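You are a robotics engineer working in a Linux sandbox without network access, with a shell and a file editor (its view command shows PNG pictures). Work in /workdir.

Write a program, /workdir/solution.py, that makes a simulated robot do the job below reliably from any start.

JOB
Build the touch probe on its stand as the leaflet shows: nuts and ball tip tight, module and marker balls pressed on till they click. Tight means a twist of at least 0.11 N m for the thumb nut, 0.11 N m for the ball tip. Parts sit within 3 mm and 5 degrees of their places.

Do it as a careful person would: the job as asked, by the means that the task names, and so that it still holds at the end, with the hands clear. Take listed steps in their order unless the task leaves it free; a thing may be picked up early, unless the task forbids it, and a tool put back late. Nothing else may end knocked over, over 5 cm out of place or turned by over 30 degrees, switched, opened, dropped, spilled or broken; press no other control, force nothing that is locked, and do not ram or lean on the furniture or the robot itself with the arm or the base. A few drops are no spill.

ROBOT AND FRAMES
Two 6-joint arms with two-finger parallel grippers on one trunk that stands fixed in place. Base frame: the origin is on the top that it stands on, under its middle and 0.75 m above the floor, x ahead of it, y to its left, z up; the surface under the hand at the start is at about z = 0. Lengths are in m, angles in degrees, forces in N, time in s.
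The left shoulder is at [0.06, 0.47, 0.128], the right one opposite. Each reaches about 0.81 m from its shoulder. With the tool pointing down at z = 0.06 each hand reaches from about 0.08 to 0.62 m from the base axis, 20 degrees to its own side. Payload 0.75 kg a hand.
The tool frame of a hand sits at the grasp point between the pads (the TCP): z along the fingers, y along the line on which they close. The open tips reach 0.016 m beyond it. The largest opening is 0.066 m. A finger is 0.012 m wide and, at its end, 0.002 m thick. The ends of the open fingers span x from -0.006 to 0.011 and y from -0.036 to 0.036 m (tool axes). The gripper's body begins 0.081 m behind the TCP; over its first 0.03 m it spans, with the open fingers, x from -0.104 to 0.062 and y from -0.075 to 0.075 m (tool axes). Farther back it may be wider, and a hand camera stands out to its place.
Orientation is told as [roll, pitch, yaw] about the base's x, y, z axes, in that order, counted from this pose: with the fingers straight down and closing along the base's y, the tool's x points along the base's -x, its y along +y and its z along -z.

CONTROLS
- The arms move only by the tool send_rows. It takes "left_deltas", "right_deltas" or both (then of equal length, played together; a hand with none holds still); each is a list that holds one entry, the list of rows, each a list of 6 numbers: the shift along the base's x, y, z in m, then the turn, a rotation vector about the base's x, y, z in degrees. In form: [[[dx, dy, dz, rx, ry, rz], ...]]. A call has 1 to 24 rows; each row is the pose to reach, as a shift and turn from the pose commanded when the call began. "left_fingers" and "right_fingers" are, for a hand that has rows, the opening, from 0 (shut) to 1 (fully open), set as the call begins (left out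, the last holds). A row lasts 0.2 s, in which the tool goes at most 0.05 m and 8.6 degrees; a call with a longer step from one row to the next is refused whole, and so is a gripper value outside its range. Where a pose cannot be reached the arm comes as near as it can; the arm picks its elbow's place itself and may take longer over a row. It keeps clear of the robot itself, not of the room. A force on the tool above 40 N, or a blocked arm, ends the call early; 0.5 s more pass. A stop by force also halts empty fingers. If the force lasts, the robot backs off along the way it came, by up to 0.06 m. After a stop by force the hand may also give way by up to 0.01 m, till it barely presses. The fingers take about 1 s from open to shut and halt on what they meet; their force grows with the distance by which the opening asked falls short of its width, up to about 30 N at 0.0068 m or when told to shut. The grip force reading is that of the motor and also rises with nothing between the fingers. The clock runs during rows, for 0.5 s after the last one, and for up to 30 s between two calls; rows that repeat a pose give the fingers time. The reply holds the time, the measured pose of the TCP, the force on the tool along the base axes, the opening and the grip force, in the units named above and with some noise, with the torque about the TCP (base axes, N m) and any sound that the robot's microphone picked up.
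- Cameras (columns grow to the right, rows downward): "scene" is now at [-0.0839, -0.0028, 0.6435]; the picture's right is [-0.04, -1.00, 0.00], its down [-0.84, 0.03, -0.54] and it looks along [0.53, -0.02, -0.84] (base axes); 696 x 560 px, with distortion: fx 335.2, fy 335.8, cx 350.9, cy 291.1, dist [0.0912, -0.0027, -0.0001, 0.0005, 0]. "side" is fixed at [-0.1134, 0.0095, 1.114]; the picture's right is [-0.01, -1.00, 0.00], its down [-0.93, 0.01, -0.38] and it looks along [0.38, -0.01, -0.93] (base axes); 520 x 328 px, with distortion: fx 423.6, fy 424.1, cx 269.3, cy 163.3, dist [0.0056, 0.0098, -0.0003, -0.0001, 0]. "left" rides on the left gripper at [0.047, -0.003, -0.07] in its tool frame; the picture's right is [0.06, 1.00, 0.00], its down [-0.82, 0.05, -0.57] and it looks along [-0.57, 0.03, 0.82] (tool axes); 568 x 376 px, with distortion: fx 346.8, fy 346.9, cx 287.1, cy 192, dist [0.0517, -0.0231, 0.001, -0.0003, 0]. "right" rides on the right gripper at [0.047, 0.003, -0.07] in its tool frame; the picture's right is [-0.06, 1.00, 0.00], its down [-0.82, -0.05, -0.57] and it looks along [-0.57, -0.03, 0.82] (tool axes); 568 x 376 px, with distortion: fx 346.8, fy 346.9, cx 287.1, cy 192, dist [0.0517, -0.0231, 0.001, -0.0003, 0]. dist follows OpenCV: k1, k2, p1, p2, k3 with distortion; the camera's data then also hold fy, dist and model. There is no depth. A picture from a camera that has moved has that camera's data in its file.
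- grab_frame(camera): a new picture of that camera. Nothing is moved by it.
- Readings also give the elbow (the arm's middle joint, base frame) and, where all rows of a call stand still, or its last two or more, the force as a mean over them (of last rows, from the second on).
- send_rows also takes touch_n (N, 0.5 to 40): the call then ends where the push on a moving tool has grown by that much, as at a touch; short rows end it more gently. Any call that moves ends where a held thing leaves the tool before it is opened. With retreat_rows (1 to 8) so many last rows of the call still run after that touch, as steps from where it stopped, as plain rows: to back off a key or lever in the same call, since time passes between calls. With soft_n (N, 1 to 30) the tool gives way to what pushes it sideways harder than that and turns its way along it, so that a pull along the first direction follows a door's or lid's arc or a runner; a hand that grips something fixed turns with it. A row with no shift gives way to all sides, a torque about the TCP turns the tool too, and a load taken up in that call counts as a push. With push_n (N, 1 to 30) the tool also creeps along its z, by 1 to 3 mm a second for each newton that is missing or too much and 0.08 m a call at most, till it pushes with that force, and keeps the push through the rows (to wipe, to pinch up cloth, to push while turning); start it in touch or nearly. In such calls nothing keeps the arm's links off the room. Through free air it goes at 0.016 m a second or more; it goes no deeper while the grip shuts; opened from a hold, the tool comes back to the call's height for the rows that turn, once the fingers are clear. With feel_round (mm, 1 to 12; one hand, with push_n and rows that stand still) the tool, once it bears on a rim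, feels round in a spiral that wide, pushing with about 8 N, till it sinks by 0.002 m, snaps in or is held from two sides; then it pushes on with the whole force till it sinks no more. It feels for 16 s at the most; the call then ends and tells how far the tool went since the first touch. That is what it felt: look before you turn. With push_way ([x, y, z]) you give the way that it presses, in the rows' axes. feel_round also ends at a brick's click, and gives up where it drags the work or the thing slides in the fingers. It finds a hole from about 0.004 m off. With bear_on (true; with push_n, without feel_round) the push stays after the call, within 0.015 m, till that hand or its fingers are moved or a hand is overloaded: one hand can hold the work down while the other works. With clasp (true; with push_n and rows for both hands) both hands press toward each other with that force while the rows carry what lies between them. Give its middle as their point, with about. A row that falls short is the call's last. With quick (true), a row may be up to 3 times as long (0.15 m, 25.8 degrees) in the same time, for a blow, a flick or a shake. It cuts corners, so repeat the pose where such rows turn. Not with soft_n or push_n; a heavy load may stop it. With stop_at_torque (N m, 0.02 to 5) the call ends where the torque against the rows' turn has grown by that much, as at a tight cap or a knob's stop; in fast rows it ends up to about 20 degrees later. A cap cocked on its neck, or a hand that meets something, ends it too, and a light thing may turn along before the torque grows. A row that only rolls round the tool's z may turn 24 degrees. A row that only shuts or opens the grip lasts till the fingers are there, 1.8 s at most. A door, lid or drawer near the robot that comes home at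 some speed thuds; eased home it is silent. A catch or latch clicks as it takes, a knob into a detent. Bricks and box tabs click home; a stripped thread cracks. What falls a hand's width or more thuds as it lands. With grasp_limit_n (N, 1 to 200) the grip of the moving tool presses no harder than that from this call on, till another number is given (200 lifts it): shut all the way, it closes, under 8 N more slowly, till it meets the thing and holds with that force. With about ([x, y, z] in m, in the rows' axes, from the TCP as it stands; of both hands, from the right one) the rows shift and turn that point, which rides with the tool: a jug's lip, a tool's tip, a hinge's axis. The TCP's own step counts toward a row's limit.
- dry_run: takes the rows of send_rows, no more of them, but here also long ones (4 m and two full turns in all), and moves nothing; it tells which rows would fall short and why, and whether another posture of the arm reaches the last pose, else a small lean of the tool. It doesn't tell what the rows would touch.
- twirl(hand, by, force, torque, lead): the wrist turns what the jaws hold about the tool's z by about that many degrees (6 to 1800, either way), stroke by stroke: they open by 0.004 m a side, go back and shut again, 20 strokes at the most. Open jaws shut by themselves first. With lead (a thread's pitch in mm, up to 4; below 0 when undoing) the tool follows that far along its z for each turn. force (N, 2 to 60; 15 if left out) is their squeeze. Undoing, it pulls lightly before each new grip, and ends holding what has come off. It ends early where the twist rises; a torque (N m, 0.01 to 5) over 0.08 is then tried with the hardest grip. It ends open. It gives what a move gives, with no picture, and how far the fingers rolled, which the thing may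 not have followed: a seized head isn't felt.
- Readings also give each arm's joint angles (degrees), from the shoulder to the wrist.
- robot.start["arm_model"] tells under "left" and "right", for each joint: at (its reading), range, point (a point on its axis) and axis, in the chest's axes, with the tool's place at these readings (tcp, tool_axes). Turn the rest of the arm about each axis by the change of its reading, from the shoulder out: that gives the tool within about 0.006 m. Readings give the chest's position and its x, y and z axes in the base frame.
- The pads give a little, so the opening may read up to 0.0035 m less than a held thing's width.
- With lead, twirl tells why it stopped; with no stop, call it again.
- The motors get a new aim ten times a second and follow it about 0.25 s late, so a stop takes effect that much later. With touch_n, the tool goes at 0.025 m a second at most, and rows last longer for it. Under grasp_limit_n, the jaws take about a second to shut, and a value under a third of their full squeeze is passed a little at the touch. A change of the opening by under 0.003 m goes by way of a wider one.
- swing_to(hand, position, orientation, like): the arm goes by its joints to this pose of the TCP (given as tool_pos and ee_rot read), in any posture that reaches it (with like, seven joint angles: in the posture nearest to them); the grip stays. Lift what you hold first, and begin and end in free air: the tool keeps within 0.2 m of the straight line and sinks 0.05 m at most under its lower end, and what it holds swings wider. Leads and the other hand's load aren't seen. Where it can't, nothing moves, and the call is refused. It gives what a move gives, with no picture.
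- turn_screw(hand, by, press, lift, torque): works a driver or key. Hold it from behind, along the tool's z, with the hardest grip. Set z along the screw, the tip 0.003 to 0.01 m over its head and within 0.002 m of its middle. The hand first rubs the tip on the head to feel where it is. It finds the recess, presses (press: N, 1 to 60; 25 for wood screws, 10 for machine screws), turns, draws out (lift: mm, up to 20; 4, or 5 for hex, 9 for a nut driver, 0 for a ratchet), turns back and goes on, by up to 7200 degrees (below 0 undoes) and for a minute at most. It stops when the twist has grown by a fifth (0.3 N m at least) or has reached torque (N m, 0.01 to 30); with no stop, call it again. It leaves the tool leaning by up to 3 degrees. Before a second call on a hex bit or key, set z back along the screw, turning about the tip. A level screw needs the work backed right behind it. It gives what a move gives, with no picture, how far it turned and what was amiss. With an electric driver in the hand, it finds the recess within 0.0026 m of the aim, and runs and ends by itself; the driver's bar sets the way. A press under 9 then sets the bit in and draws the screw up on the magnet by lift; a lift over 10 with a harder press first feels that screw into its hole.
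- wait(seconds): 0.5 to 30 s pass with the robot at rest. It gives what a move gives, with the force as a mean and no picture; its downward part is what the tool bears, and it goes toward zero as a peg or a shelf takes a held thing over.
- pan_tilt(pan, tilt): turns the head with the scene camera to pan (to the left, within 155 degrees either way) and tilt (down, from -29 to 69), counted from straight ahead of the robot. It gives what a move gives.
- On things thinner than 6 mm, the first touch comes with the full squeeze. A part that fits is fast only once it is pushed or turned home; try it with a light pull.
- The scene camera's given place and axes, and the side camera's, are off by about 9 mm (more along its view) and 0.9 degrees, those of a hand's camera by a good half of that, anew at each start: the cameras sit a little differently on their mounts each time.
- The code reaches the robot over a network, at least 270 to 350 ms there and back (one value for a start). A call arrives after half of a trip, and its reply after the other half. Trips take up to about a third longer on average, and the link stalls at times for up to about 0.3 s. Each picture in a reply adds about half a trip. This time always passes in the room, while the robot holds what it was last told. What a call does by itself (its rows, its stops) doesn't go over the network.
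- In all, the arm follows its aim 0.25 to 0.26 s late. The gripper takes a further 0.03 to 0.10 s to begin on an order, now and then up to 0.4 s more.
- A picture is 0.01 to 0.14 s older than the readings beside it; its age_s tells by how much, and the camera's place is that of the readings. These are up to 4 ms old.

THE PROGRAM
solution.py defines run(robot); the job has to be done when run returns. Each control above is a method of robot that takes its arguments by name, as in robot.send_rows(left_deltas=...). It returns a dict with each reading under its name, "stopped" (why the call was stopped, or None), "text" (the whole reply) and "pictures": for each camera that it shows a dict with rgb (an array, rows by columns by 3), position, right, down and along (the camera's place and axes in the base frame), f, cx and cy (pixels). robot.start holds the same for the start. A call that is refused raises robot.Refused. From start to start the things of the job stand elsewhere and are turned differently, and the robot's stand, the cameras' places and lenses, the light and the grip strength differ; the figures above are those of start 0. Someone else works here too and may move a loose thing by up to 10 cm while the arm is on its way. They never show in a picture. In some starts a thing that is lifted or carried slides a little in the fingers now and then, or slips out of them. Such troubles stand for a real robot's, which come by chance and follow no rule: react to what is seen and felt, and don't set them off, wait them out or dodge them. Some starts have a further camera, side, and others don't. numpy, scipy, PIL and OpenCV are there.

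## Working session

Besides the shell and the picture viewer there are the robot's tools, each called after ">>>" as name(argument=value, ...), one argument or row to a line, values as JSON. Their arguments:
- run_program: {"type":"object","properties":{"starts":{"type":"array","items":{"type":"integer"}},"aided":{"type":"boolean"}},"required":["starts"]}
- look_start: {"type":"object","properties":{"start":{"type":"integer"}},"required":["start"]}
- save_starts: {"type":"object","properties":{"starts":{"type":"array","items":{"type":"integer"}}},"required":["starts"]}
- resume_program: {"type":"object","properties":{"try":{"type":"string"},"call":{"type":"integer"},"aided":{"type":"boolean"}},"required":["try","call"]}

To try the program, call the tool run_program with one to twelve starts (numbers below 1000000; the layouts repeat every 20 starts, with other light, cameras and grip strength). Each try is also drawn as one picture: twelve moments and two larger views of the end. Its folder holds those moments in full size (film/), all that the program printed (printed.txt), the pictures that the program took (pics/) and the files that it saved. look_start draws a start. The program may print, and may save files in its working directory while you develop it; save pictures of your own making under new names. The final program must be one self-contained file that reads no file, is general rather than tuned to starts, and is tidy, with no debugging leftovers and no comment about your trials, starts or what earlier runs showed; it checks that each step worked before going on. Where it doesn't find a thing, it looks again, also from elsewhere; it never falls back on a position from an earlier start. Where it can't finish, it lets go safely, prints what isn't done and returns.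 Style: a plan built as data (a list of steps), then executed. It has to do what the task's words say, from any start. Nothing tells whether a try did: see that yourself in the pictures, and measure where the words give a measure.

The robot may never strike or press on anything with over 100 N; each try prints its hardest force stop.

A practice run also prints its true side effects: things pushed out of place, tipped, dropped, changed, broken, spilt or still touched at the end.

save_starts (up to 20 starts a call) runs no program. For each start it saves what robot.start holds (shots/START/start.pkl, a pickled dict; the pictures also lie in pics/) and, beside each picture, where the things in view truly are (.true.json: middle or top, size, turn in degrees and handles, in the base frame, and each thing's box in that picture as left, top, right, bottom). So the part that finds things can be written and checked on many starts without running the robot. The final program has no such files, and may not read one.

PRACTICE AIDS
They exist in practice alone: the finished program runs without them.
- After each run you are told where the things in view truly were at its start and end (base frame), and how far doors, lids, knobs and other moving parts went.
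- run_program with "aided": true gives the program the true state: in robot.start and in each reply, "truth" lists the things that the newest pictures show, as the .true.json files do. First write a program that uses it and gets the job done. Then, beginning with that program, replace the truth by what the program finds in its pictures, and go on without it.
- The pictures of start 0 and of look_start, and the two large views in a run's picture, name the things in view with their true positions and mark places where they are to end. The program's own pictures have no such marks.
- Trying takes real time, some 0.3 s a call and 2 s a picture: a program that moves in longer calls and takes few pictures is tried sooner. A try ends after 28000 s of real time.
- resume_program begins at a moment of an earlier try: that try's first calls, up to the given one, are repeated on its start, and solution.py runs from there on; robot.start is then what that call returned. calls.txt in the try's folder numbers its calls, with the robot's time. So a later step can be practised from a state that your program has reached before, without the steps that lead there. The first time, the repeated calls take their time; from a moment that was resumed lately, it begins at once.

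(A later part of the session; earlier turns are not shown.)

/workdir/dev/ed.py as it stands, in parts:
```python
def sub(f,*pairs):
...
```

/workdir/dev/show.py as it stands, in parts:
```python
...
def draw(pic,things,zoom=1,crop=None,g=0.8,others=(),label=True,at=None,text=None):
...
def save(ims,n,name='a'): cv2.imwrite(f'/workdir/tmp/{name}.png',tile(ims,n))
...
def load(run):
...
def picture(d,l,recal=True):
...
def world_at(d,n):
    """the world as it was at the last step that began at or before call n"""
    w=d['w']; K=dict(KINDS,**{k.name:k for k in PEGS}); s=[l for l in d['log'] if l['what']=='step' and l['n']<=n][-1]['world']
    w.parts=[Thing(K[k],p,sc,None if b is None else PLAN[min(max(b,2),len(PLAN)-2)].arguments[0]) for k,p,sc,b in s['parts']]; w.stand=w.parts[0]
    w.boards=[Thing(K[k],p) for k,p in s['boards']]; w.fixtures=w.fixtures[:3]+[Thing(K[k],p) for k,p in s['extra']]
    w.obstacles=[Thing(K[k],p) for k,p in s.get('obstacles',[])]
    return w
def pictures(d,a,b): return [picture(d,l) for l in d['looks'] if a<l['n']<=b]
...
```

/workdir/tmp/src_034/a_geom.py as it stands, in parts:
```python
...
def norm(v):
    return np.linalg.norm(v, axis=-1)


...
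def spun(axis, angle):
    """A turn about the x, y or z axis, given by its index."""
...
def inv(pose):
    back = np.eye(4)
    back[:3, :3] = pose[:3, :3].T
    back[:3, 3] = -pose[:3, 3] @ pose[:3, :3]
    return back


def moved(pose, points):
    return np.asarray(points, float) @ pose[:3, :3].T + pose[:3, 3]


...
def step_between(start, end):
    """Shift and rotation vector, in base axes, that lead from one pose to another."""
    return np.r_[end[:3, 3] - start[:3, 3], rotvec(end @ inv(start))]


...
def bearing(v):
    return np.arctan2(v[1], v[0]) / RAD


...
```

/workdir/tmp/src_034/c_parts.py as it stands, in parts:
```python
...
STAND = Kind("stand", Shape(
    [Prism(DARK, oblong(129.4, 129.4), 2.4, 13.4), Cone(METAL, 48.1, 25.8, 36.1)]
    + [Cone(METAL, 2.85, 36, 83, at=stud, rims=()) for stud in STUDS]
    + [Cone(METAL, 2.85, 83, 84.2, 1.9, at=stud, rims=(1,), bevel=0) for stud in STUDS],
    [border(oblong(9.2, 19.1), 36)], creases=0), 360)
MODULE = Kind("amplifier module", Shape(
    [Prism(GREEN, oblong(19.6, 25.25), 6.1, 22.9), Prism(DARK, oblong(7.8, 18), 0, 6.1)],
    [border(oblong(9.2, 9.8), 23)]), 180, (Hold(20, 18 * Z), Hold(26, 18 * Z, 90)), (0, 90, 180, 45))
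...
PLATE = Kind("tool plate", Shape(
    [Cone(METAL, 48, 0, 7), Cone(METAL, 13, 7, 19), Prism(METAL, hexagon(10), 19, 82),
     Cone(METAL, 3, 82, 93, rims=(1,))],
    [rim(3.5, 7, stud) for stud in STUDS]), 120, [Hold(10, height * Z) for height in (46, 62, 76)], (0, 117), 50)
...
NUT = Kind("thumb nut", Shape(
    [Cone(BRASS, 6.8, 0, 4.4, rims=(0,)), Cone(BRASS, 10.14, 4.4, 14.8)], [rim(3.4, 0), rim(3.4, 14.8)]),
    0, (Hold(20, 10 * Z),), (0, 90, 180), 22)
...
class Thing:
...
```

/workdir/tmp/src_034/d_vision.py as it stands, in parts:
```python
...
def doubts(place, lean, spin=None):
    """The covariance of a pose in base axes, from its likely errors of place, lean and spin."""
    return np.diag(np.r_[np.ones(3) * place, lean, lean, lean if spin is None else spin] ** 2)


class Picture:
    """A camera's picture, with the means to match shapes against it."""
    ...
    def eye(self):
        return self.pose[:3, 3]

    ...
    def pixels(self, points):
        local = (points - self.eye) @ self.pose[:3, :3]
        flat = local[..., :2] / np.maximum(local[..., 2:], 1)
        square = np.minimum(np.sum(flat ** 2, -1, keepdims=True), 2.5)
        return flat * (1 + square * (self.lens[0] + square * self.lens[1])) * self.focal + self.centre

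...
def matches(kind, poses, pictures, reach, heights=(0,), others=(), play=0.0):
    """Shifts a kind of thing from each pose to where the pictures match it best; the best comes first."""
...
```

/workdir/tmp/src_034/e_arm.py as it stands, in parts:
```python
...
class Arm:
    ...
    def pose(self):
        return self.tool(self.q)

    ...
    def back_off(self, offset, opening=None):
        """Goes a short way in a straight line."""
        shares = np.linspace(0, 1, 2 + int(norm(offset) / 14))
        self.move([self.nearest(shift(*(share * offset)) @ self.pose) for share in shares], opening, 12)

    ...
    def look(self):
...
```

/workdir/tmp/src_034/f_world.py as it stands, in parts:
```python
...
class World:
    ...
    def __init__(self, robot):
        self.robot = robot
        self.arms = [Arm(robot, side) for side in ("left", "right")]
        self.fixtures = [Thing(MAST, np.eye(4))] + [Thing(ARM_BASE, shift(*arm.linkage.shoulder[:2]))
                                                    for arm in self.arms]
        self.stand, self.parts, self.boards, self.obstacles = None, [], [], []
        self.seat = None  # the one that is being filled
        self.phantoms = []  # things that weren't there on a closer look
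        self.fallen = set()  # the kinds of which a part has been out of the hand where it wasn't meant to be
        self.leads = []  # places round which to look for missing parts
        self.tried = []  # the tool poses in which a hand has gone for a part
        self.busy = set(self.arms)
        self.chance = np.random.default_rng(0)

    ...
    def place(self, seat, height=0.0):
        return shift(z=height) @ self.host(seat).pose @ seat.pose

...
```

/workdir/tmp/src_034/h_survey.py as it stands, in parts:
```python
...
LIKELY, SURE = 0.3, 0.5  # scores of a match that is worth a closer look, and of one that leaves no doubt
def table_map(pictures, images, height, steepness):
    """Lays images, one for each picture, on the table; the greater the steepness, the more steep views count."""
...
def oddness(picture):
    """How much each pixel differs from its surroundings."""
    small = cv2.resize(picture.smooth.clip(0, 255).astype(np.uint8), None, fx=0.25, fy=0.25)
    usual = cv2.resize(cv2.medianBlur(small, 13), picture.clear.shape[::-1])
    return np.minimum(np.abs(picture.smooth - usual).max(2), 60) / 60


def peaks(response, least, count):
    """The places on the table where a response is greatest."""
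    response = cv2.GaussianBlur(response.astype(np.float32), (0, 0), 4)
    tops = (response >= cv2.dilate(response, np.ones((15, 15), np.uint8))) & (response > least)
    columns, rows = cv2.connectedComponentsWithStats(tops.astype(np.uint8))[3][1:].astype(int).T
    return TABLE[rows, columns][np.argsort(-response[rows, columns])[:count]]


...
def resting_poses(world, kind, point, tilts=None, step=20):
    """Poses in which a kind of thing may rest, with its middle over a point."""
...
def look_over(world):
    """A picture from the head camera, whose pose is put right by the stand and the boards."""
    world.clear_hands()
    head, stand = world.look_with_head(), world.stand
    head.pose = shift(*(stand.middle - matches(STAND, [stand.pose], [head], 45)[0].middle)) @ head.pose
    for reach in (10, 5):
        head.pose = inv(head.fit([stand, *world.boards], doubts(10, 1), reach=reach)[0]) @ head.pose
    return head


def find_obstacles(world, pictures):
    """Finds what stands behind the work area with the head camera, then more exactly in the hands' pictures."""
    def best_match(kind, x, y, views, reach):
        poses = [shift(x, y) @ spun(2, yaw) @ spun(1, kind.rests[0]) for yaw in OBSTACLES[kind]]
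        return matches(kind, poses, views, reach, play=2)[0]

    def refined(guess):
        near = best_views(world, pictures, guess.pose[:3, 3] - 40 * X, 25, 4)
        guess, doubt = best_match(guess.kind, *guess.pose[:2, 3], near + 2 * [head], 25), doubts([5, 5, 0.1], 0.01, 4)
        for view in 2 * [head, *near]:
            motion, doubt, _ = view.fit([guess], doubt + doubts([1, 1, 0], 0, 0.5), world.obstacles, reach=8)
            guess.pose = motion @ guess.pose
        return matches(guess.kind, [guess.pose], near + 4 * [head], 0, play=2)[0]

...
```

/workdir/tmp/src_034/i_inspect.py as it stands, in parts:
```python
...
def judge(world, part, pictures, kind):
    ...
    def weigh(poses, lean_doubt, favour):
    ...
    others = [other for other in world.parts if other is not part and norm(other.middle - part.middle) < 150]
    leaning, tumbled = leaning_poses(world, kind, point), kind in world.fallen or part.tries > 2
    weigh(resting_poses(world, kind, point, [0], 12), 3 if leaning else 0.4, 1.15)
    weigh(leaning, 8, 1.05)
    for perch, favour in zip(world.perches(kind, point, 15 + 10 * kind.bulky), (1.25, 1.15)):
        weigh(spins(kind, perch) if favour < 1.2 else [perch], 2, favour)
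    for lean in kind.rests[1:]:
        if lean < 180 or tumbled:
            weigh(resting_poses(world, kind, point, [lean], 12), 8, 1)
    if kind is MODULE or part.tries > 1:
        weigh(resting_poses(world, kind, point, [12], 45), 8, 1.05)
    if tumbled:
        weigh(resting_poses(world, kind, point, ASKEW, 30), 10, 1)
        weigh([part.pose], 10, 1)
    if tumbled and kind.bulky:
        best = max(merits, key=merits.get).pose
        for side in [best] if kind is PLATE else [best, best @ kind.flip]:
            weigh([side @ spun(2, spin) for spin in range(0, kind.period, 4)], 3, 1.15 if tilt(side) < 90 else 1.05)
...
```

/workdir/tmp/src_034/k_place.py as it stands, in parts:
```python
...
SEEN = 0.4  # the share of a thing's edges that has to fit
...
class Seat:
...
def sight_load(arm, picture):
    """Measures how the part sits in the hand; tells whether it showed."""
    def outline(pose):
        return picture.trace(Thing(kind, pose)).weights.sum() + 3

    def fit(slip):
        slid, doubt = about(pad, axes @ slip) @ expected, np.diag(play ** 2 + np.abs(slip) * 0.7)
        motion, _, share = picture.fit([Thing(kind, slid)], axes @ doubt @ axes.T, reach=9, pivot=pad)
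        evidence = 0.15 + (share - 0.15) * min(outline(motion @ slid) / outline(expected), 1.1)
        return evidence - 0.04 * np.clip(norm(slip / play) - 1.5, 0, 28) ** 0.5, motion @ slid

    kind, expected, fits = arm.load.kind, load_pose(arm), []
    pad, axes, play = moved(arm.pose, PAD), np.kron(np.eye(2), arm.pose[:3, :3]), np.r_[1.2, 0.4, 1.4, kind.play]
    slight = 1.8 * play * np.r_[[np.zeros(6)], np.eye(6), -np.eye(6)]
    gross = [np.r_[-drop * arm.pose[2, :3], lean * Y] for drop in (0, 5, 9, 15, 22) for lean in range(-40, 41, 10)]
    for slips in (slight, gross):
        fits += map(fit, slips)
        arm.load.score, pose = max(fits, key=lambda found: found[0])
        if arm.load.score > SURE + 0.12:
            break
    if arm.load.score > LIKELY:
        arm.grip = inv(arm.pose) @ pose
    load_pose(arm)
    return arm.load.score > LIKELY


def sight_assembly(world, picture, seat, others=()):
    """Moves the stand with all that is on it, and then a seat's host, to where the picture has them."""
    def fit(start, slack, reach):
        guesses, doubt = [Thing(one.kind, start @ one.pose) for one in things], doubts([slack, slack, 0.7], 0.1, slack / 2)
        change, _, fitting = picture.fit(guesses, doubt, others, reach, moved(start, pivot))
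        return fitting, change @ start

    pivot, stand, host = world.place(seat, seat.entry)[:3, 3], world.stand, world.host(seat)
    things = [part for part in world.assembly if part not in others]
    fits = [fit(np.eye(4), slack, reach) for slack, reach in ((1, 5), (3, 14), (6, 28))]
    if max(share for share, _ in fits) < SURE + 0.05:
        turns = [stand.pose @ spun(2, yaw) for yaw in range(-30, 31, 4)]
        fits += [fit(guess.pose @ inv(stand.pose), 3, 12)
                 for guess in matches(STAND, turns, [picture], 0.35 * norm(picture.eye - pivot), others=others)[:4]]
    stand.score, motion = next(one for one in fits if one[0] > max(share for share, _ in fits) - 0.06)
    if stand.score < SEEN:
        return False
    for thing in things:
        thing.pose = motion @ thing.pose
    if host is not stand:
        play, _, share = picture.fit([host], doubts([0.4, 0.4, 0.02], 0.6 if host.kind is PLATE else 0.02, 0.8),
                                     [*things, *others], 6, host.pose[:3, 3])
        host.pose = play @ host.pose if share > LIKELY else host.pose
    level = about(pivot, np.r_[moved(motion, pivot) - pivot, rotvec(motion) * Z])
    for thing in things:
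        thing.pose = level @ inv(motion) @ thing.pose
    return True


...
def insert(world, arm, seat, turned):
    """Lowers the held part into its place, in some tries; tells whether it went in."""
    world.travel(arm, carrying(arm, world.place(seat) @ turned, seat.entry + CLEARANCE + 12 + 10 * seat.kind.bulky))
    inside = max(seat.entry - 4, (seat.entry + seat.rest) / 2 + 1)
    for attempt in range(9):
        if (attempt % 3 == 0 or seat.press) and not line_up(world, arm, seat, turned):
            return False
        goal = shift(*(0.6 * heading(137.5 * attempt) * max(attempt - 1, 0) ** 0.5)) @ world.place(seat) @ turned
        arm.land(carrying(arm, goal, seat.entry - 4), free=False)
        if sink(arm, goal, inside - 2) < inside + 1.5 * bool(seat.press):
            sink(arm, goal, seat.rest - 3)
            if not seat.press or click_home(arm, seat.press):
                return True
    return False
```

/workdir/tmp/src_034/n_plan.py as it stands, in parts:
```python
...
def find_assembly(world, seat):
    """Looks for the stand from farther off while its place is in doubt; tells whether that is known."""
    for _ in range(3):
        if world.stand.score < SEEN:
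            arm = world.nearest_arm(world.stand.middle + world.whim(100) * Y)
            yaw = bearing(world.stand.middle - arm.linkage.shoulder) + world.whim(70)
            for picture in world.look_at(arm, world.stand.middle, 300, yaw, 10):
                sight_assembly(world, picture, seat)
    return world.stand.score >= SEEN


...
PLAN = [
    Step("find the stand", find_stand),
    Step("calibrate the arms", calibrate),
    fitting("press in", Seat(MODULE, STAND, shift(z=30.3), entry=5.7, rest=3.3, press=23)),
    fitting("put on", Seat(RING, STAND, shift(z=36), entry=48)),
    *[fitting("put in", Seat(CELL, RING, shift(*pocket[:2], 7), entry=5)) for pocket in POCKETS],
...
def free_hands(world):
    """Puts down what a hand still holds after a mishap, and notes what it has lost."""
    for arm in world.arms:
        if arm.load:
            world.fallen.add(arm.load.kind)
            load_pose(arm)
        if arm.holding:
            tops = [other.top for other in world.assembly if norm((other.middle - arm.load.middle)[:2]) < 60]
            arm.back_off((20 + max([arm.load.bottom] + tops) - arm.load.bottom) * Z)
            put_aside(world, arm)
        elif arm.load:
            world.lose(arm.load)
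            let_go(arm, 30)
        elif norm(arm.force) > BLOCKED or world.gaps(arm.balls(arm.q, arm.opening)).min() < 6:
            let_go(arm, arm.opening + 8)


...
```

View /workdir/tmp/a.png

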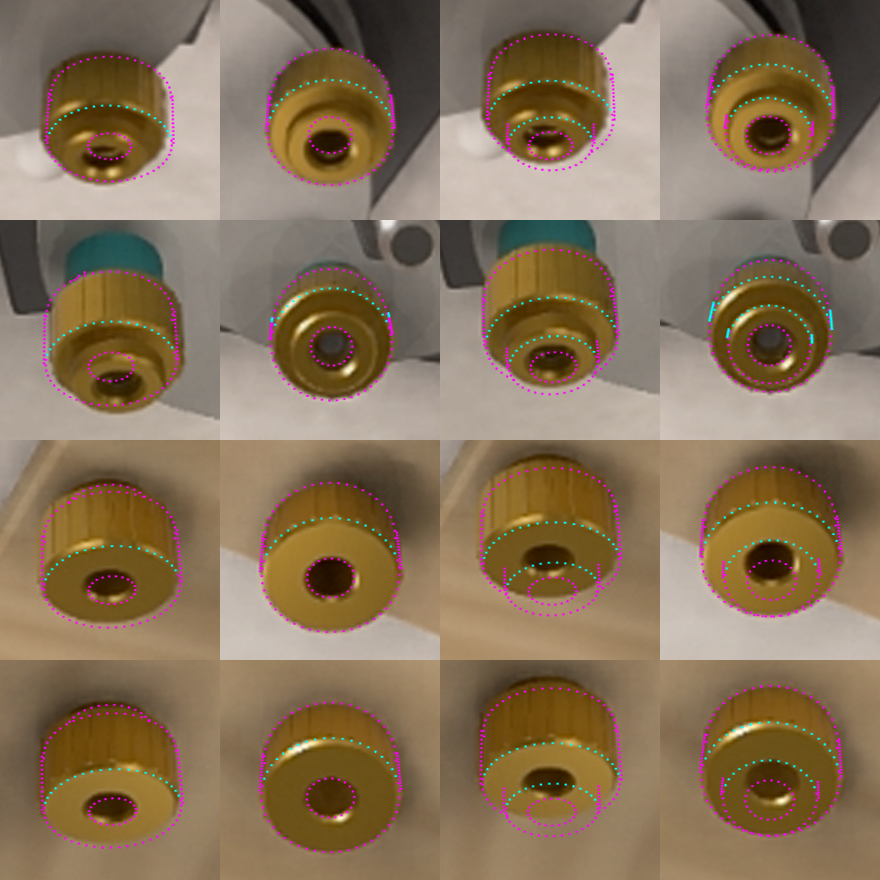

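```bash
cd /workdir && ls runs/03[0-4]*/data.pkl | wc -l; R=$(ls -d runs/03[1-4]*/data.pkl | cut -d/ -f2 | sed 's/$/:0:9999/'); A=$(echo $R | cut -d' ' -f1-12); B=$(echo $R | cut -d' ' -f13-); (python tmp/t125.py $A > tmp/o1.txt 2>&1 &) ; python tmp/t125.py $B > tmp/o2.txt 2>&1; sleep 15; cat tmp/o1.txt tmp/o2.txt | sed 's/\[[^]]*\] \[[^]]*\]//' | sort -k3 -n | tail -32; cat tmp/o1.txt tmp/o2.txt | wc -l
```

```text
28
033_start162 519  0.71 16.]), 0, -26.0)
033_start173 525  0.71 8.]), 0, -170.0)
033_start175 533  0.71  8.]), 0, 139.0)
031_start137 611  0.72  8.]), 0, -88.0)
032_start142 634  0.72 16.]), 0, -60.0)
032_start151 401  0.72  16.]), 0, -1.0)
033_start161 465  0.72 8.]), 0, -149.0)
033_start161 685  0.72 16.]), 0, 144.0)
033_start165 529  0.72 6.]), 0, -175.0)
033_start165 641  0.72  8.]), 0, 111.0)
034_start186 662  0.72  16.]), 0, 77.0)
034_start189 643  0.72   8.]), 0, 23.0)
031_start127 770  0.73  8.]), 0, -11.0)
031_start127 831  0.73   8.]), 0, 24.0)
031_start136 885  0.73   8.]), 0, -8.0)
034_start192 769  0.73  8.]), 0, 178.0)
032_start147 474  0.74   8.]), 0, 70.0)
032_start159 465  0.74   16.]), 0, 0.0)
033_start162 631  0.74 16.]), 0, -60.0)
033_start173 702  0.74 8.]), 0, -122.0)
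033_start173 674  0.75 8.]), 0, -107.0)
034_start192 734  0.75  8.]), 0, -91.0)
032_start156 511  0.76   8.]), 0, 27.0)
033_start175 755  0.76  8.]), 0, 147.0)
032_start156 784  0.78  8.]), 0, 163.0)
032_start156 650  0.8    8.]), 0, 7.0)
033_start177 382  0.84  9.]), 15, 88.0)
031_start137 634  0.95  9.]), 15, 88.0)
034_start186 608  0.95 ]), 180, -110.0)
034_start186 629  1.05 ]), 180, -110.0)
031_start137 588  1.12 .]), 180, -95.0)
034_start186 658  1.16 .]), 180, -10.0)
74
```

```bash
cd /workdir && cat dev/ed.py && python - <<'EOF'
import sys; sys.path.insert(0,'dev')
from ed import sub
sub('src/i_inspect.py','''            weigh(resting_poses(world, kind, point, [lean], 12), 8, 1)
    if kind is MODULE''','''            upturned_nut = kind is NUT and lean == 180  # it shows nearly all the edges of an upright one
            weigh(resting_poses(world, kind, point, [lean], 12), 8, 1.3 if upturned_nut else 1)
    if kind is MODULE''')
sub('src/k_place.py','''    pivot, stand, host = world.place(seat, seat.entry)[:3, 3], world.stand, world.host(seat)
''','''    def around(pose, reach, twist):
        turns = [pose @ spun(2, yaw) for yaw in range(-twist, twist + 1, 4)]
        return [guess.pose for guess in matches(STAND, turns, [picture], reach, others=others)[:3]]

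    pivot, stand, host = world.place(seat, seat.entry)[:3, 3], world.stand, world.host(seat)
''','''        turns = [stand.pose @ spun(2, yaw) for yaw in range(-30, 31, 4)]
        fits += [fit(guess.pose @ inv(stand.pose), 3, 12)
                 for guess in matches(STAND, turns, [picture], 0.35 * norm(picture.eye - pivot), others=others)[:4]]
''','''        rough = around(stand.pose, 0.35 * norm(picture.eye - pivot), 32)
        fits += [fit(pose @ inv(stand.pose), 3, 12) for pose in rough + around(rough[0], 35, 12)]
''','''for drop in (0, 5, 9, 15, 22) for lean''','''for drop in (0, 5, 9, 15, 22, 30) for lean''',
'''    inside = max(seat.entry - 4, (seat.entry + seat.rest) / 2 + 1)
''','''    inside = max(seat.entry - 4, (seat.entry + seat.rest) / 2 + 1)
    if seat.kind.bulky and not sight_load(arm, arm.look()):
        return False
''')
sub('src/n_plan.py','''            arm.back_off((20 + max([arm.load.bottom] + tops) - arm.load.bottom) * Z)
''','''            margin = 20 if arm.load.score > LIKELY else 50
            arm.back_off((margin + max([arm.load.bottom] + tops) - arm.load.bottom) * Z)
''','''    for _ in range(3):
        if world.stand.score < SEEN:''','''    for distance in (300, 360, 420):
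        if world.stand.score < SEEN:''','''world.stand.middle, 300, yaw, 10)''','''world.stand.middle, distance, yaw, 10)''')
EOF
cat > tmp/t126.py <<'EOF'
import sys; sys.path.insert(0,'/workdir/dev')
from show import *
d=load('034_start198'); ims=[]
for a,b in ((404,412),(438,445)):
  for p in pictures(d,a,b)[:3]:
    w=world_at(d,404); seat=PLAN[7].arguments[0]; t=time.time()
    r=sight_assembly(w,p,seat); print(p.n,r,round(w.stand.score,2),w.stand.pose[:3,3],bearing(w.stand.pose[:,0]),round(time.time()-t,1))
    ims.append(draw(p,[w.stand]))
l=[l for l in d['log'] if l['what']=='load' and l['n']>395][0]
for p in pictures(d,390,402):
    a=p.arm; a.q=p.q; a.load=Thing(PLATE,np.eye(4)); a.grip=l['before'].copy(); t=time.time(); r=sight_load(a,p); print(p.n,r,a.load.score,step_between(l['before'],a.grip),time.time()-t); ims.append(draw(p,[a.load]))
save(ims,3)
EOF
python tmp/t126.py
```

```text
def sub(f,*pairs):
    f='/workdir/src/'+f if '/' not in f else f; s=open(f).read()
    for a,b in zip(pairs[::2],pairs[1::2]):
        if isinstance(a,tuple):
            assert s.count(a[0])==1,(s.count(a[0]),a[0]); i=s.index(a[0]); j=s.index(a[1],i+1) if a[1] else len(s); s=s[:i]+b+s[j:]
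        else:
            assert s.count(a)==1,(s.count(a),a); s=s.replace(a,b)
    open(f,'w').write(s)
407 True 0.78 [255.94   7.41   0.07] -1.0620223400047095 1.2
409 True 0.43 [260.88   7.38   0.21] -0.8923340020983352 1.0
412 True 0.78 [255.49   7.22  -0.11] -1.0206361238085575 1.2
440 True 0.78 [255.68   8.22   0.46] -1.0728341611314884 1.1
442 True 0.78 [255.15   7.67  -0.05] -1.002312392009381 1.3
444 True 0.78 [255.89   7.68   0.12] -1.1094383540131159 1.1
395 True 0.5613004139237783 [ 8.7   0.69 26.   -0.5  -1.42  0.04] 1.481100082397461
397 False 0.18123910475578367 [0. 0. 0. 0. 0. 0.] 1.3953404426574707
402 True 0.599044390470157 [10.74  2.28 30.07 -1.31  1.62  1.17] 1.3263218402862549
```

View /workdir/tmp/a.png

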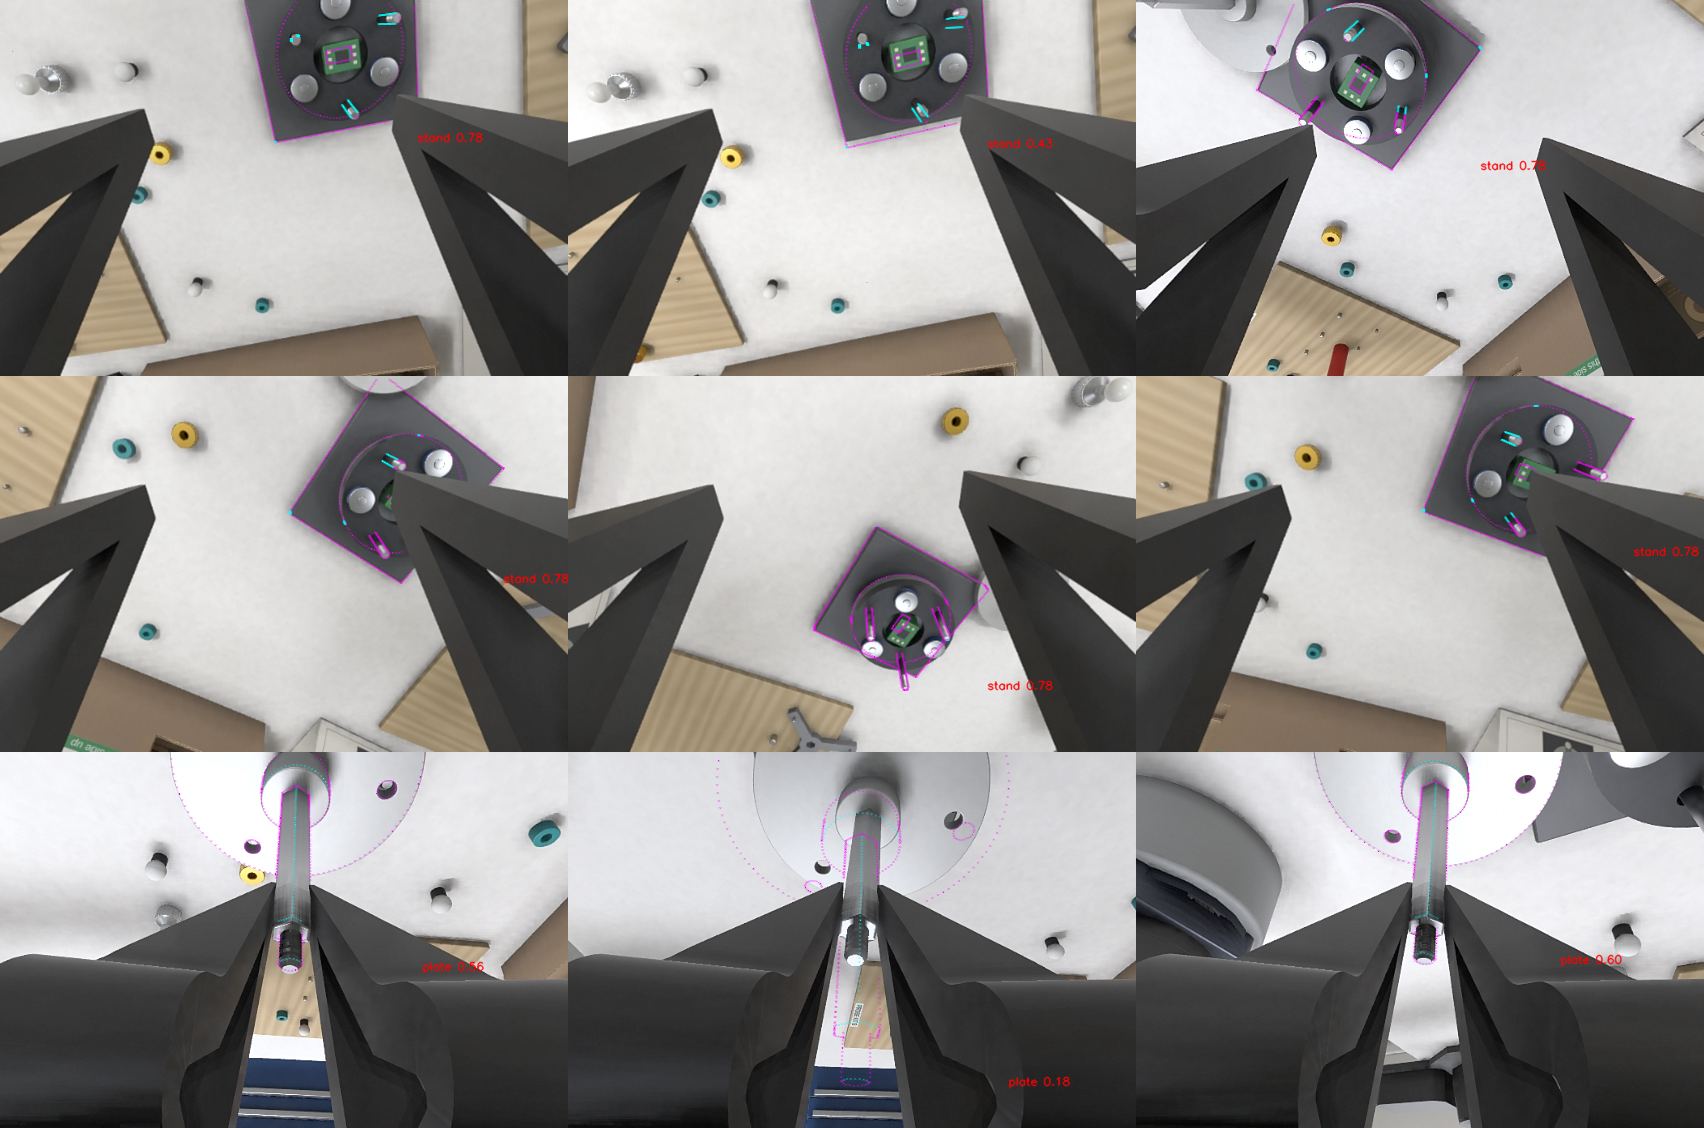

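```bash
cd /workdir; for r in runs/02[5-9]* runs/03*; do n=$(ls $r/pics/*scene.png 2>/dev/null | wc -l); [ $n -gt 3 ] && echo $r $(ls $r/pics/*scene.png | sed 's/.*\///; s/_.*//' | sort -n | tr '\n' ' ') $(ls $r/data.pkl 2>/dev/null | wc -l); done; cat src/g_calibrate.py | sed -n 1,40p; cat dev/t_search.py
```

```text
runs/033_start161 000 006 138 353 1
runs/033_start175 000 006 136 1265 1
runs/034_start186 000 006 136 1036 1
runs/034_start194 000 006 137 439 538 1
from f_world import *

# ---------------------------------------------------------------- calibration
# The arms' readings are off by some degrees, so each arm learns its errors from views of the stand.

LIKELY_ERRORS = np.repeat([1.5, 2.8, 5.0, 0.6, 1.5, 0.3], 3)
STAND_VIEWS = (  # distance, yaw from the arm's own direction, lean
    (330, 0, 0), (250, 0, 20), (230, 60, 0), (210, 130, 10), (230, 0, -20), (200, -60, 0), (230, -130, 10), (190, 0, 10))
FINGER_EDGES = np.array([[[6.7, 0.19, 15.9], [-0.2, -0.11, 14.9]], [[8.6, 2.31, 12.9], [14.67, 16.0, -17.65]],
                         [[-2.2, -0.02, 13.2], [-14.8, 3.52, -21.2]]])


def find_stand(world):
    """Finds the stand with the head camera, which is turned elsewhere if it doesn't show it."""
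    world.clear_hands()
    for head in (None, (0, 55), (25, 50), (-25, 50)):
        if head:
            world.robot.pan_tilt(pan=head[0], tilt=head[1])
        picture = world.look_with_head()
        guesses = itertools.product((200, 330, 460), (-195, -65, 65, 195), range(-40, 50, 10))
        best = matches(STAND, [shift(x, y) @ spun(2, yaw) for x, y, yaw in guesses], [picture], 70)[0]
        best = matches(STAND, [best.pose], [picture], 15)[0]
        if best.score > 0.4:
            world.stand = Thing(STAND, best.pose)
            world.parts = [world.stand]
            return True
    return False


def sight_stand(picture, stand, slack):
    """The stand's pose as a picture has it, searched within the slack, and the share of its edges that fits."""
    along, rolls = picture.pose[:3, 2], np.linspace(-1, 1, 7) * slack / 8
    poses = [about(stand.middle, np.r_[depth * along, roll * along]) @ stand.pose
             for roll in rolls for depth in (-slack / 4, 0, slack / 4)]
    fits = []
    for guess in matches(STAND, poses, [picture], slack)[:3]:
        for reach in (8, 4):
            motion, _, share = picture.fit([guess], doubts(15, 5), reach=reach)
            guess.pose = motion @ guess.pose
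        fits.append(guess.pose)
"""python dev/t_search.py PART/OF [RUN:n ...] : repeats the recorded look_around searches"""
import sys; sys.path.insert(0,'/workdir/dev')
from show import *
import re,h_survey
def cases(runs):
    for run in runs:
        d=load(run); lost=set(); notes=[l for l in d['log'] if l['what']=='note']; seen=[]
        for l in d['log']:
            if l['what']=='step': n0,i=l['n'],l['i']
            if l['what']=='note' and 'Mishap' in l['text'] and ('lost' in l['text'] or 'left the' in l['text']): lost.add(PLAN[i].arguments[0].kind)
            if l['what']=='note' and l['text'].startswith('look_around'):
                if ONLY and f"{run[9:]}:{l['n']}" not in ONLY: continue
                w=world_at(d,n0); w.seat=PLAN[i].arguments[0]; kind=w.seat.kind; w.fallen=set(lost); w.phantoms=[]
                T=[t for c in d['log'] if c['what']=='call' and n0<c['n']<=l['n'] for t in c['r'].get('truth') or [] if t['name']==kind.name]
                T=[(1000*np.array(t['centre']),t['tilt']) for t in T if all(norm(1000*np.array(t['centre'])-p.middle)>20 for p in w.parts if p.kind is kind)]
                if not T and kind is MARKER:
                    J=[[float(x) for x in re.findall(r'-?\d+\.?\d*',m['text'])[:5]] for m in notes if m['n']>l['n'] and m['text'].startswith('judge ball')]
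                    T=[(np.array(j[:3]),j[3]) for j in J if j[4]>.5 and all(norm(j[:3]-p.middle)>20 for p in w.parts if p.kind is kind)]
                if not T or sum(k is kind and norm(p-T[0][0])<5 for k,p in seen)>1: continue
                seen.append((kind,T[0][0]))
                N={c['n'] for c in d['log'] if c['what']=='call' and 'look_around' in c['by']}
                yield f"{run[9:]}:{l['n']}",w,kind,[p for p in pictures(d,n0,l['n']) if p.n in N],T[0]
ONLY=[a for a in sys.argv[2:] if ':' in a]
RUNS=[r[14:] for r in sorted(glob.glob('/workdir/runs/031*')+glob.glob('/workdir/runs/029*')+glob.glob('/workdir/runs/03[2-9]*')) if not ONLY or any(r[23:]==o.split(':')[0] for o in ONLY)]
if __name__=='__main__':
    k,m=map(int,sys.argv[1].split('/'))
    for name,w,kind,P,(at,tl) in cases(RUNS[k::m]):
        t=time.time(); old=list(w.parts); find_parts(w,P,overview(P)); new=[p for p in w.parts if p not in old and p.kind is kind]
        ok=any(norm(p.middle-at)<(32 if kind in(STAR,PLATE) else 15) for p in new)
        print('ok ' if ok else 'BAD',name,kind.name[-5:],at.round(),tl,'| got',[(p.middle.round(),round(tilt(p.pose)),round(float(p.score),2)) for p in new],f'{time.time()-t:.0f}s',flush=True)
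```

```bash
cd /workdir && python - <<'EOF'
import sys; sys.path.insert(0,'dev')
from ed import sub
sub('src/h_survey.py','''        head.pose = inv(head.fit([stand, *world.boards], doubts(10, 1), reach=reach)[0]) @ head.pose
    return head
''','''        head.pose = inv(head.fit([stand, *world.boards], doubts(10, 1), reach=reach)[0]) @ head.pose
    world.first_sight = world.first_sight or head
    return head


def arrivals(world):
    """The places where the head camera shows something that wasn't there at first and is no known part."""
    head, first = look_over(world), world.first_sight
    change = np.abs(cv2.GaussianBlur(head.smooth - first.smooth * np.median(head.smooth / (first.smooth + 0.01), (0, 1)),
                                     (0, 0), 1.5)).max(2)
    now, then = (cv2.GaussianBlur(oddness(picture), (0, 0), 5) for picture in (head, first))
    new = (now > 0.9 * then).astype(np.uint8)
    known = [moved(part.pose, solid.corners) for part in world.parts for solid in part.kind.shape.solids]
    for corners in known:
        cv2.fillConvexPoly(new, cv2.convexHull(head.pixels(corners).astype(np.int32)), 0)
    return peaks(table_map([head], [change * cv2.erode(new, np.ones((7, 7)))], 15, 0)[0], 6, 20)
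''')
sub('src/f_world.py','''        self.tried = []  #''','''        self.first_sight, self.arrivals = None, []  # the head camera's first picture; where things have turned up since
        self.tried = []  #''')
EOF
cat > tmp/t127.py <<'EOF'
import sys; sys.path.insert(0,'/workdir/dev')
from show import *
import h_survey
def head(run,n):
    f=f'/workdir/runs/{run}/pics/{n:03d}_scene.png'
    return Picture(dict(json.load(open(f[:-3]+'json')),rgb=cv2.imread(f)[:,:,::-1]))
CASES=(('033_start161',138,353),('033_start175',136,1265),('034_start186',136,1036),('034_start194',137,439),('034_start194',137,538))
if __name__=='__main__':
  ims=[]; _p=h_survey.peaks
  def pk(r,a,b):
    global R; R=cv2.GaussianBlur(r.astype(np.float32),(0,0),4); return _p(r,a,b)
  h_survey.peaks=pk
  for run,a,b in CASES:
    d=load(run); w=world_at(d,b); w.busy=set(); w.first_sight=head(run,a); H=head(run,b); w.look_with_head=lambda:H
    i=[l for l in d['log'] if l['what']=='step' and l['n']<=b][-1]['i']; kind=PLAN[i].arguments[0].kind
    T={tuple((1000*np.array(t['centre'])).round()) for c in d['log'] if c['what']=='call' and b-100<c['n']<=b for t in c['r'].get('truth') or [] if t['name']==kind.name}
    A=arrivals(w); print(run,kind.name,[np.array(t) for t in T],[(p[:2],round(float(R[int(640-p[0]),int(680-p[1])]))) for p in A])
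    im=H.rgb[:,:,::-1].copy()
    for p in A: cv2.circle(im,tuple(H.pixels(p+15*Z).astype(int).tolist()),8,(0,0,255))
    ims.append(np.vstack([im[100:480],cv2.resize(np.repeat((R*10).clip(0,255).astype(np.uint8)[...,None],3,2),(im.shape[1],295))]))
  save(ims,3)
EOF
python tmp/t127.py
```

```text
033_start161 tool plate [array([332., 167.,  54.]), array([329., -49., 167.]), array([329., -51., 161.]), array([329., -52., 130.]), array([328., -51., 163.]), array([330., -50., 140.]), array([329., -50., 152.]), array([329., -49., 152.]), array([330., -50., 158.]), array([432.,  10., 155.]), array([331., 168.,  85.])] [(array([533., 443.]), 6), (array([410., 398.]), 6)]
033_start175 ball tip [array([ 519., -410.,   14.]), array([ 516., -405.,   14.]), array([ 518., -410.,   14.])] [(array([ 569., -338.]), 147), (array([ 521., -302.]), 106), (array([335.,  36.]), 59), (array([ 506., -384.]), 21), (array([ 524., -373.]), 19), (array([387.,  68.]), 19), (array([ 218., -296.]), 18), (array([ 123., -632.]), 12), (array([398., 143.]), 8), (array([ 104., -235.]), 7), (array([262., 397.]), 7), (array([ 91., 550.]), 7), (array([ 221., -427.]), 7), (array([ 437., -679.]), 7), (array([ 90., 564.]), 7), (array([221., 398.]), 6)]
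034_start186 marker ball [array([439., -13.,  12.]), array([ 391., -361.,   20.]), array([ 431., -187.,  127.]), array([ 390., -361.,   56.]), array([ 431., -205.,    7.]), array([ 317., -488.,   20.])] [(array([ 361., -128.]), 89), (array([ 372., -155.]), 47), (array([510., 229.]), 43), (array([327.,  35.]), 32), (array([382.,  78.]), 18), (array([ 253., -250.]), 8), (array([450., 435.]), 7), (array([ 313., -366.]), 7), (array([454., 126.]), 7), (array([ 412., -104.]), 7), (array([473., -32.]), 6)]
034_start194 sensor ring [array([423., 224.,  52.])] [(array([495., 239.]), 127), (array([475., 256.]), 116), (array([405., 238.]), 102), (array([415., 225.]), 100), (array([435., 250.]), 98), (array([468., 191.]), 15)]
034_start194 sensor ring [array([423., 224.,  52.])] [(array([495., 239.]), 127), (array([475., 256.]), 116), (array([405., 238.]), 102), (array([414., 224.]), 100), (array([435., 250.]), 98), (array([468., 190.]), 15), (array([449., 310.]), 7)]
```

View /workdir/tmp/a.png

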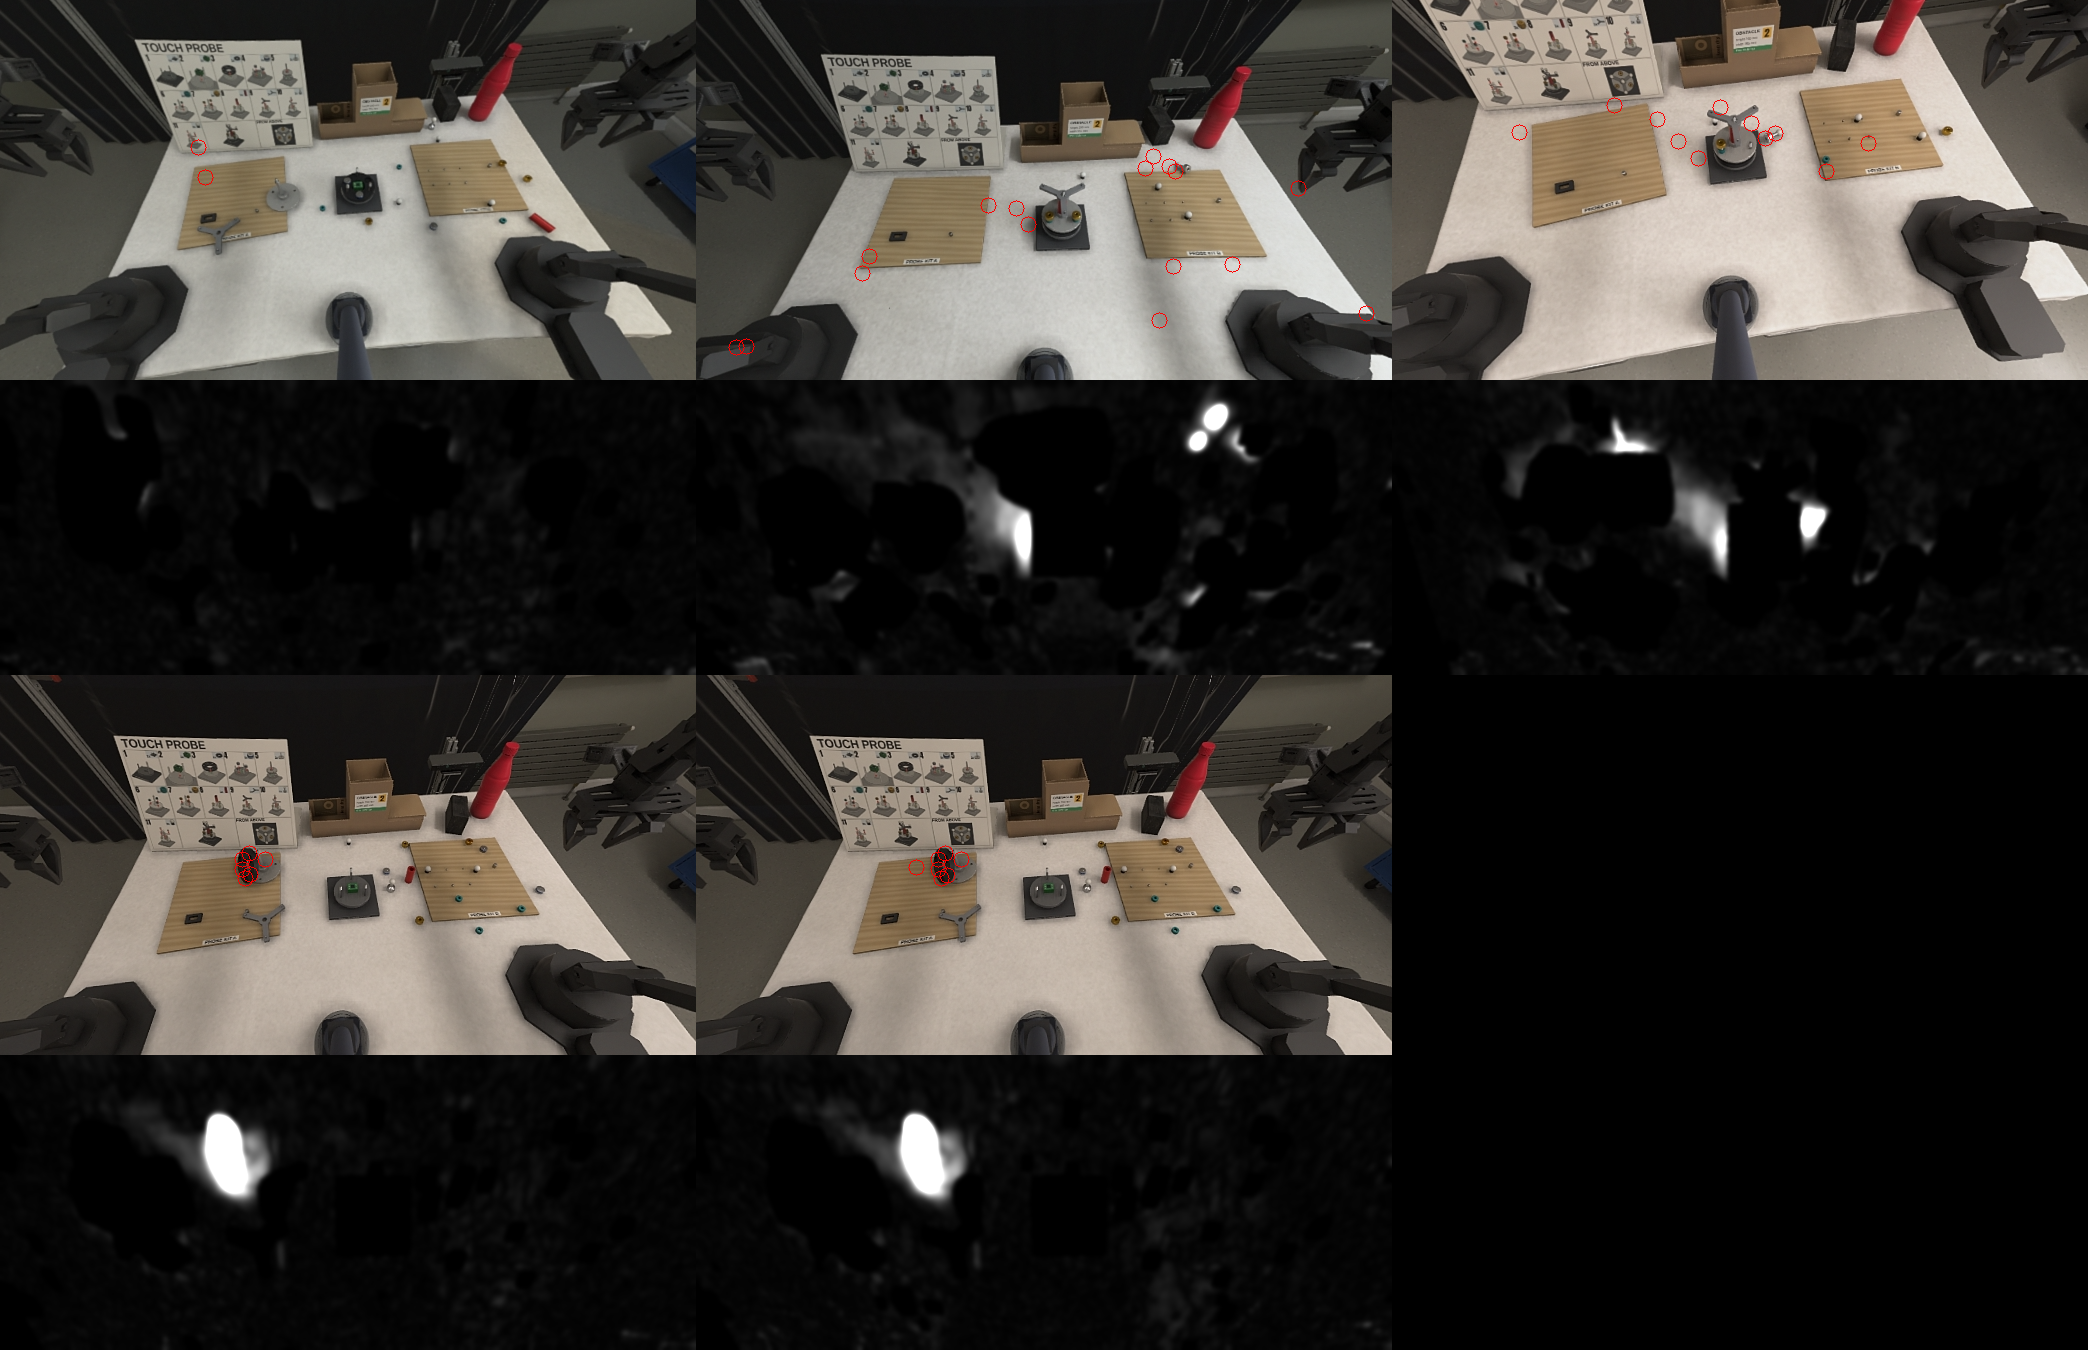

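```bash
cd /workdir && cp tmp/src_034/h_survey.py tmp/src_034/f_world.py src/ && for r in 183 194; do grep -n "FALL\|look_around\|survey\|judge" runs/034_start$r/notes.txt | cut -c1-150 | tail -22; done
```

```text
289:739 look_around (array([295.88, -25.24, 182.29]), 19)
293:746 judge star [ 322.74 -172.57   67.74] tilt 56 score 0.24 views 2 true (array([180., -82.,  29.]), 90, 23.0)
296:756 look_around (array([ 315.34, -193.16,   40.14]), 19)
300:764 judge star [175.95 -72.9   29.51] tilt 32 score 0.31 views 2 true (array([180., -82.,  29.]), 90, 23.0)
303:774 look_around (array([180.53, -66.23,  27.64]), 19)
307:783 judge star [253.65 -60.21  29.31] tilt 62 score 0.41 views 2 true (array([180., -82.,  29.]), 90, 23.0)
317:794 judge star [266.72 -44.89   5.96] tilt 176 score 0.29 views 2 true (array([180., -82.,  29.]), 90, 23.0)
320:809 look_around (array([253.65, -60.21,  29.31]), 19)
324:816 judge star [243.08 -58.1   10.52] tilt 2 score 0.28 views 2 true (array([180., -82.,  29.]), 90, 23.0)
327:832 look_around (array([242.28, -43.54,  35.81]), 19)
331:838 judge star [ 291.22 -181.42   50.39] tilt 60 score 0.15 views 2 true (array([180., -82.,  29.]), 90, 23.0)
334:850 look_around (array([ 291.72, -195.28,   40.14]), 19)
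338:856 judge star [ 329.31 -129.3    35.38] tilt 58 score 0.40 views 2 true (array([180., -82.,  29.]), 90, 23.0)
346:866 judge star [ 327.79 -124.35   39.4 ] tilt 60 score 0.41 views 2 true (array([180., -82.,  29.]), 90, 23.0)
356:877 judge star [ 338.38 -123.39   34.37] tilt 58 score 0.51 views 2 true (array([180., -82.,  29.]), 90, 23.0)
364:887 judge star [ 347.82 -127.16   37.39] tilt 57 score 0.52 views 2 true (array([180., -82.,  29.]), 90, 23.0)
372:897 judge star [ 368.24 -138.23   25.26] tilt 11 score 0.35 views 2 true (array([180., -82.,  29.]), 90, 23.0)
380:907 judge star [ 365.3  -125.41   38.6 ] tilt 27 score 0.26 views 2 true (array([180., -82.,  29.]), 90, 23.0)
383:917 look_around (array([ 368.24, -138.23,   25.26]), 19)
387:926 judge star [381.17 -69.    40.19] tilt 147 score 0.25 views 2 true (array([180., -82.,  29.]), 90, 23.0)
390:941 look_around (array([381.43, -76.58,  51.14]), 19)
394:948 judge star [ 287.05 -682.05   21.43] tilt 58 score 0.31 views 2 true (array([180., -82.,  29.]), 90, 23.0)
44:116 judge module [257.57 369.59  17.7 ] tilt 0 score 0.65 views 2 true (array([263., 369.,  20.]), 0, 153.0)
47:124 ! FALL way [350.  10.  96.]
51:143 look_around (array([350.4 ,   8.45, 109.1 ]), 19)
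55:150 judge module [394.67 129.16   9.19] tilt 178 score 0.65 views 2 true (array([398., 129.,  12.]), 180, 77.0)
68:173 judge module [ 178.81 -121.89   11.45] tilt 90 score 0.31 views 2 true (array([ 118., -127.,   13.]), 90, -92.0)
71:183 look_around (array([ 180.54, -122.8 ,   14.51]), 19)
75:189 judge module [ 114.56 -127.77   12.19] tilt 90 score 0.58 views 2 true (array([ 118., -127.,   13.]), 90, -92.0)
85:205 judge module [ 114.68 -127.54   12.44] tilt 90 score 0.68 views 2 true (array([ 118., -127.,   13.]), 90, -92.0)
95:219 judge module [ 114.82 -127.48   11.85] tilt 90 score 0.68 views 2 true (array([ 118., -127.,   13.]), 90, -92.0)
108:244 judge module [ 162.44 -128.56   11.65] tilt 0 score 0.69 views 2 true (array([ 165., -128.,   12.]), 0, 150.0)
121:269 judge ring [366.77 402.35  13.38] tilt 0 score 0.86 views 2 true (array([373., 401.,  14.]), 0, -179.0)
124:278 ! FALL way [421. 246. 139.]
128:294 look_around (array([421.75, 244.88, 145.19]), 19)
132:301 judge ring [377.49   0.3   26.27] tilt 62 score 0.28 views 2 true (array([423., 224.,  52.]), 60, 139.0)
135:316 look_around (array([370.88,  34.84,  50.7 ]), 18)
139:389 survey 19
143:396 judge ring [326.55 -49.07  32.27] tilt 180 score 0.50 views 2 true (array([423., 224.,  52.]), 60, 139.0)
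146:412 look_around (array([325.64, -49.27,  34.31]), 18)
150:485 survey 19
154:491 judge ring [ 345.68 -126.34   27.97] tilt 56 score 0.37 views 2 true (array([423., 224.,  52.]), 60, 139.0)
162:502 judge ring [ 345.52 -117.43   21.13] tilt 14 score 0.08 views 2 true (array([423., 224.,  52.]), 60, 139.0)
165:518 look_around (array([ 345.68, -126.34,   27.97]), 18)
```

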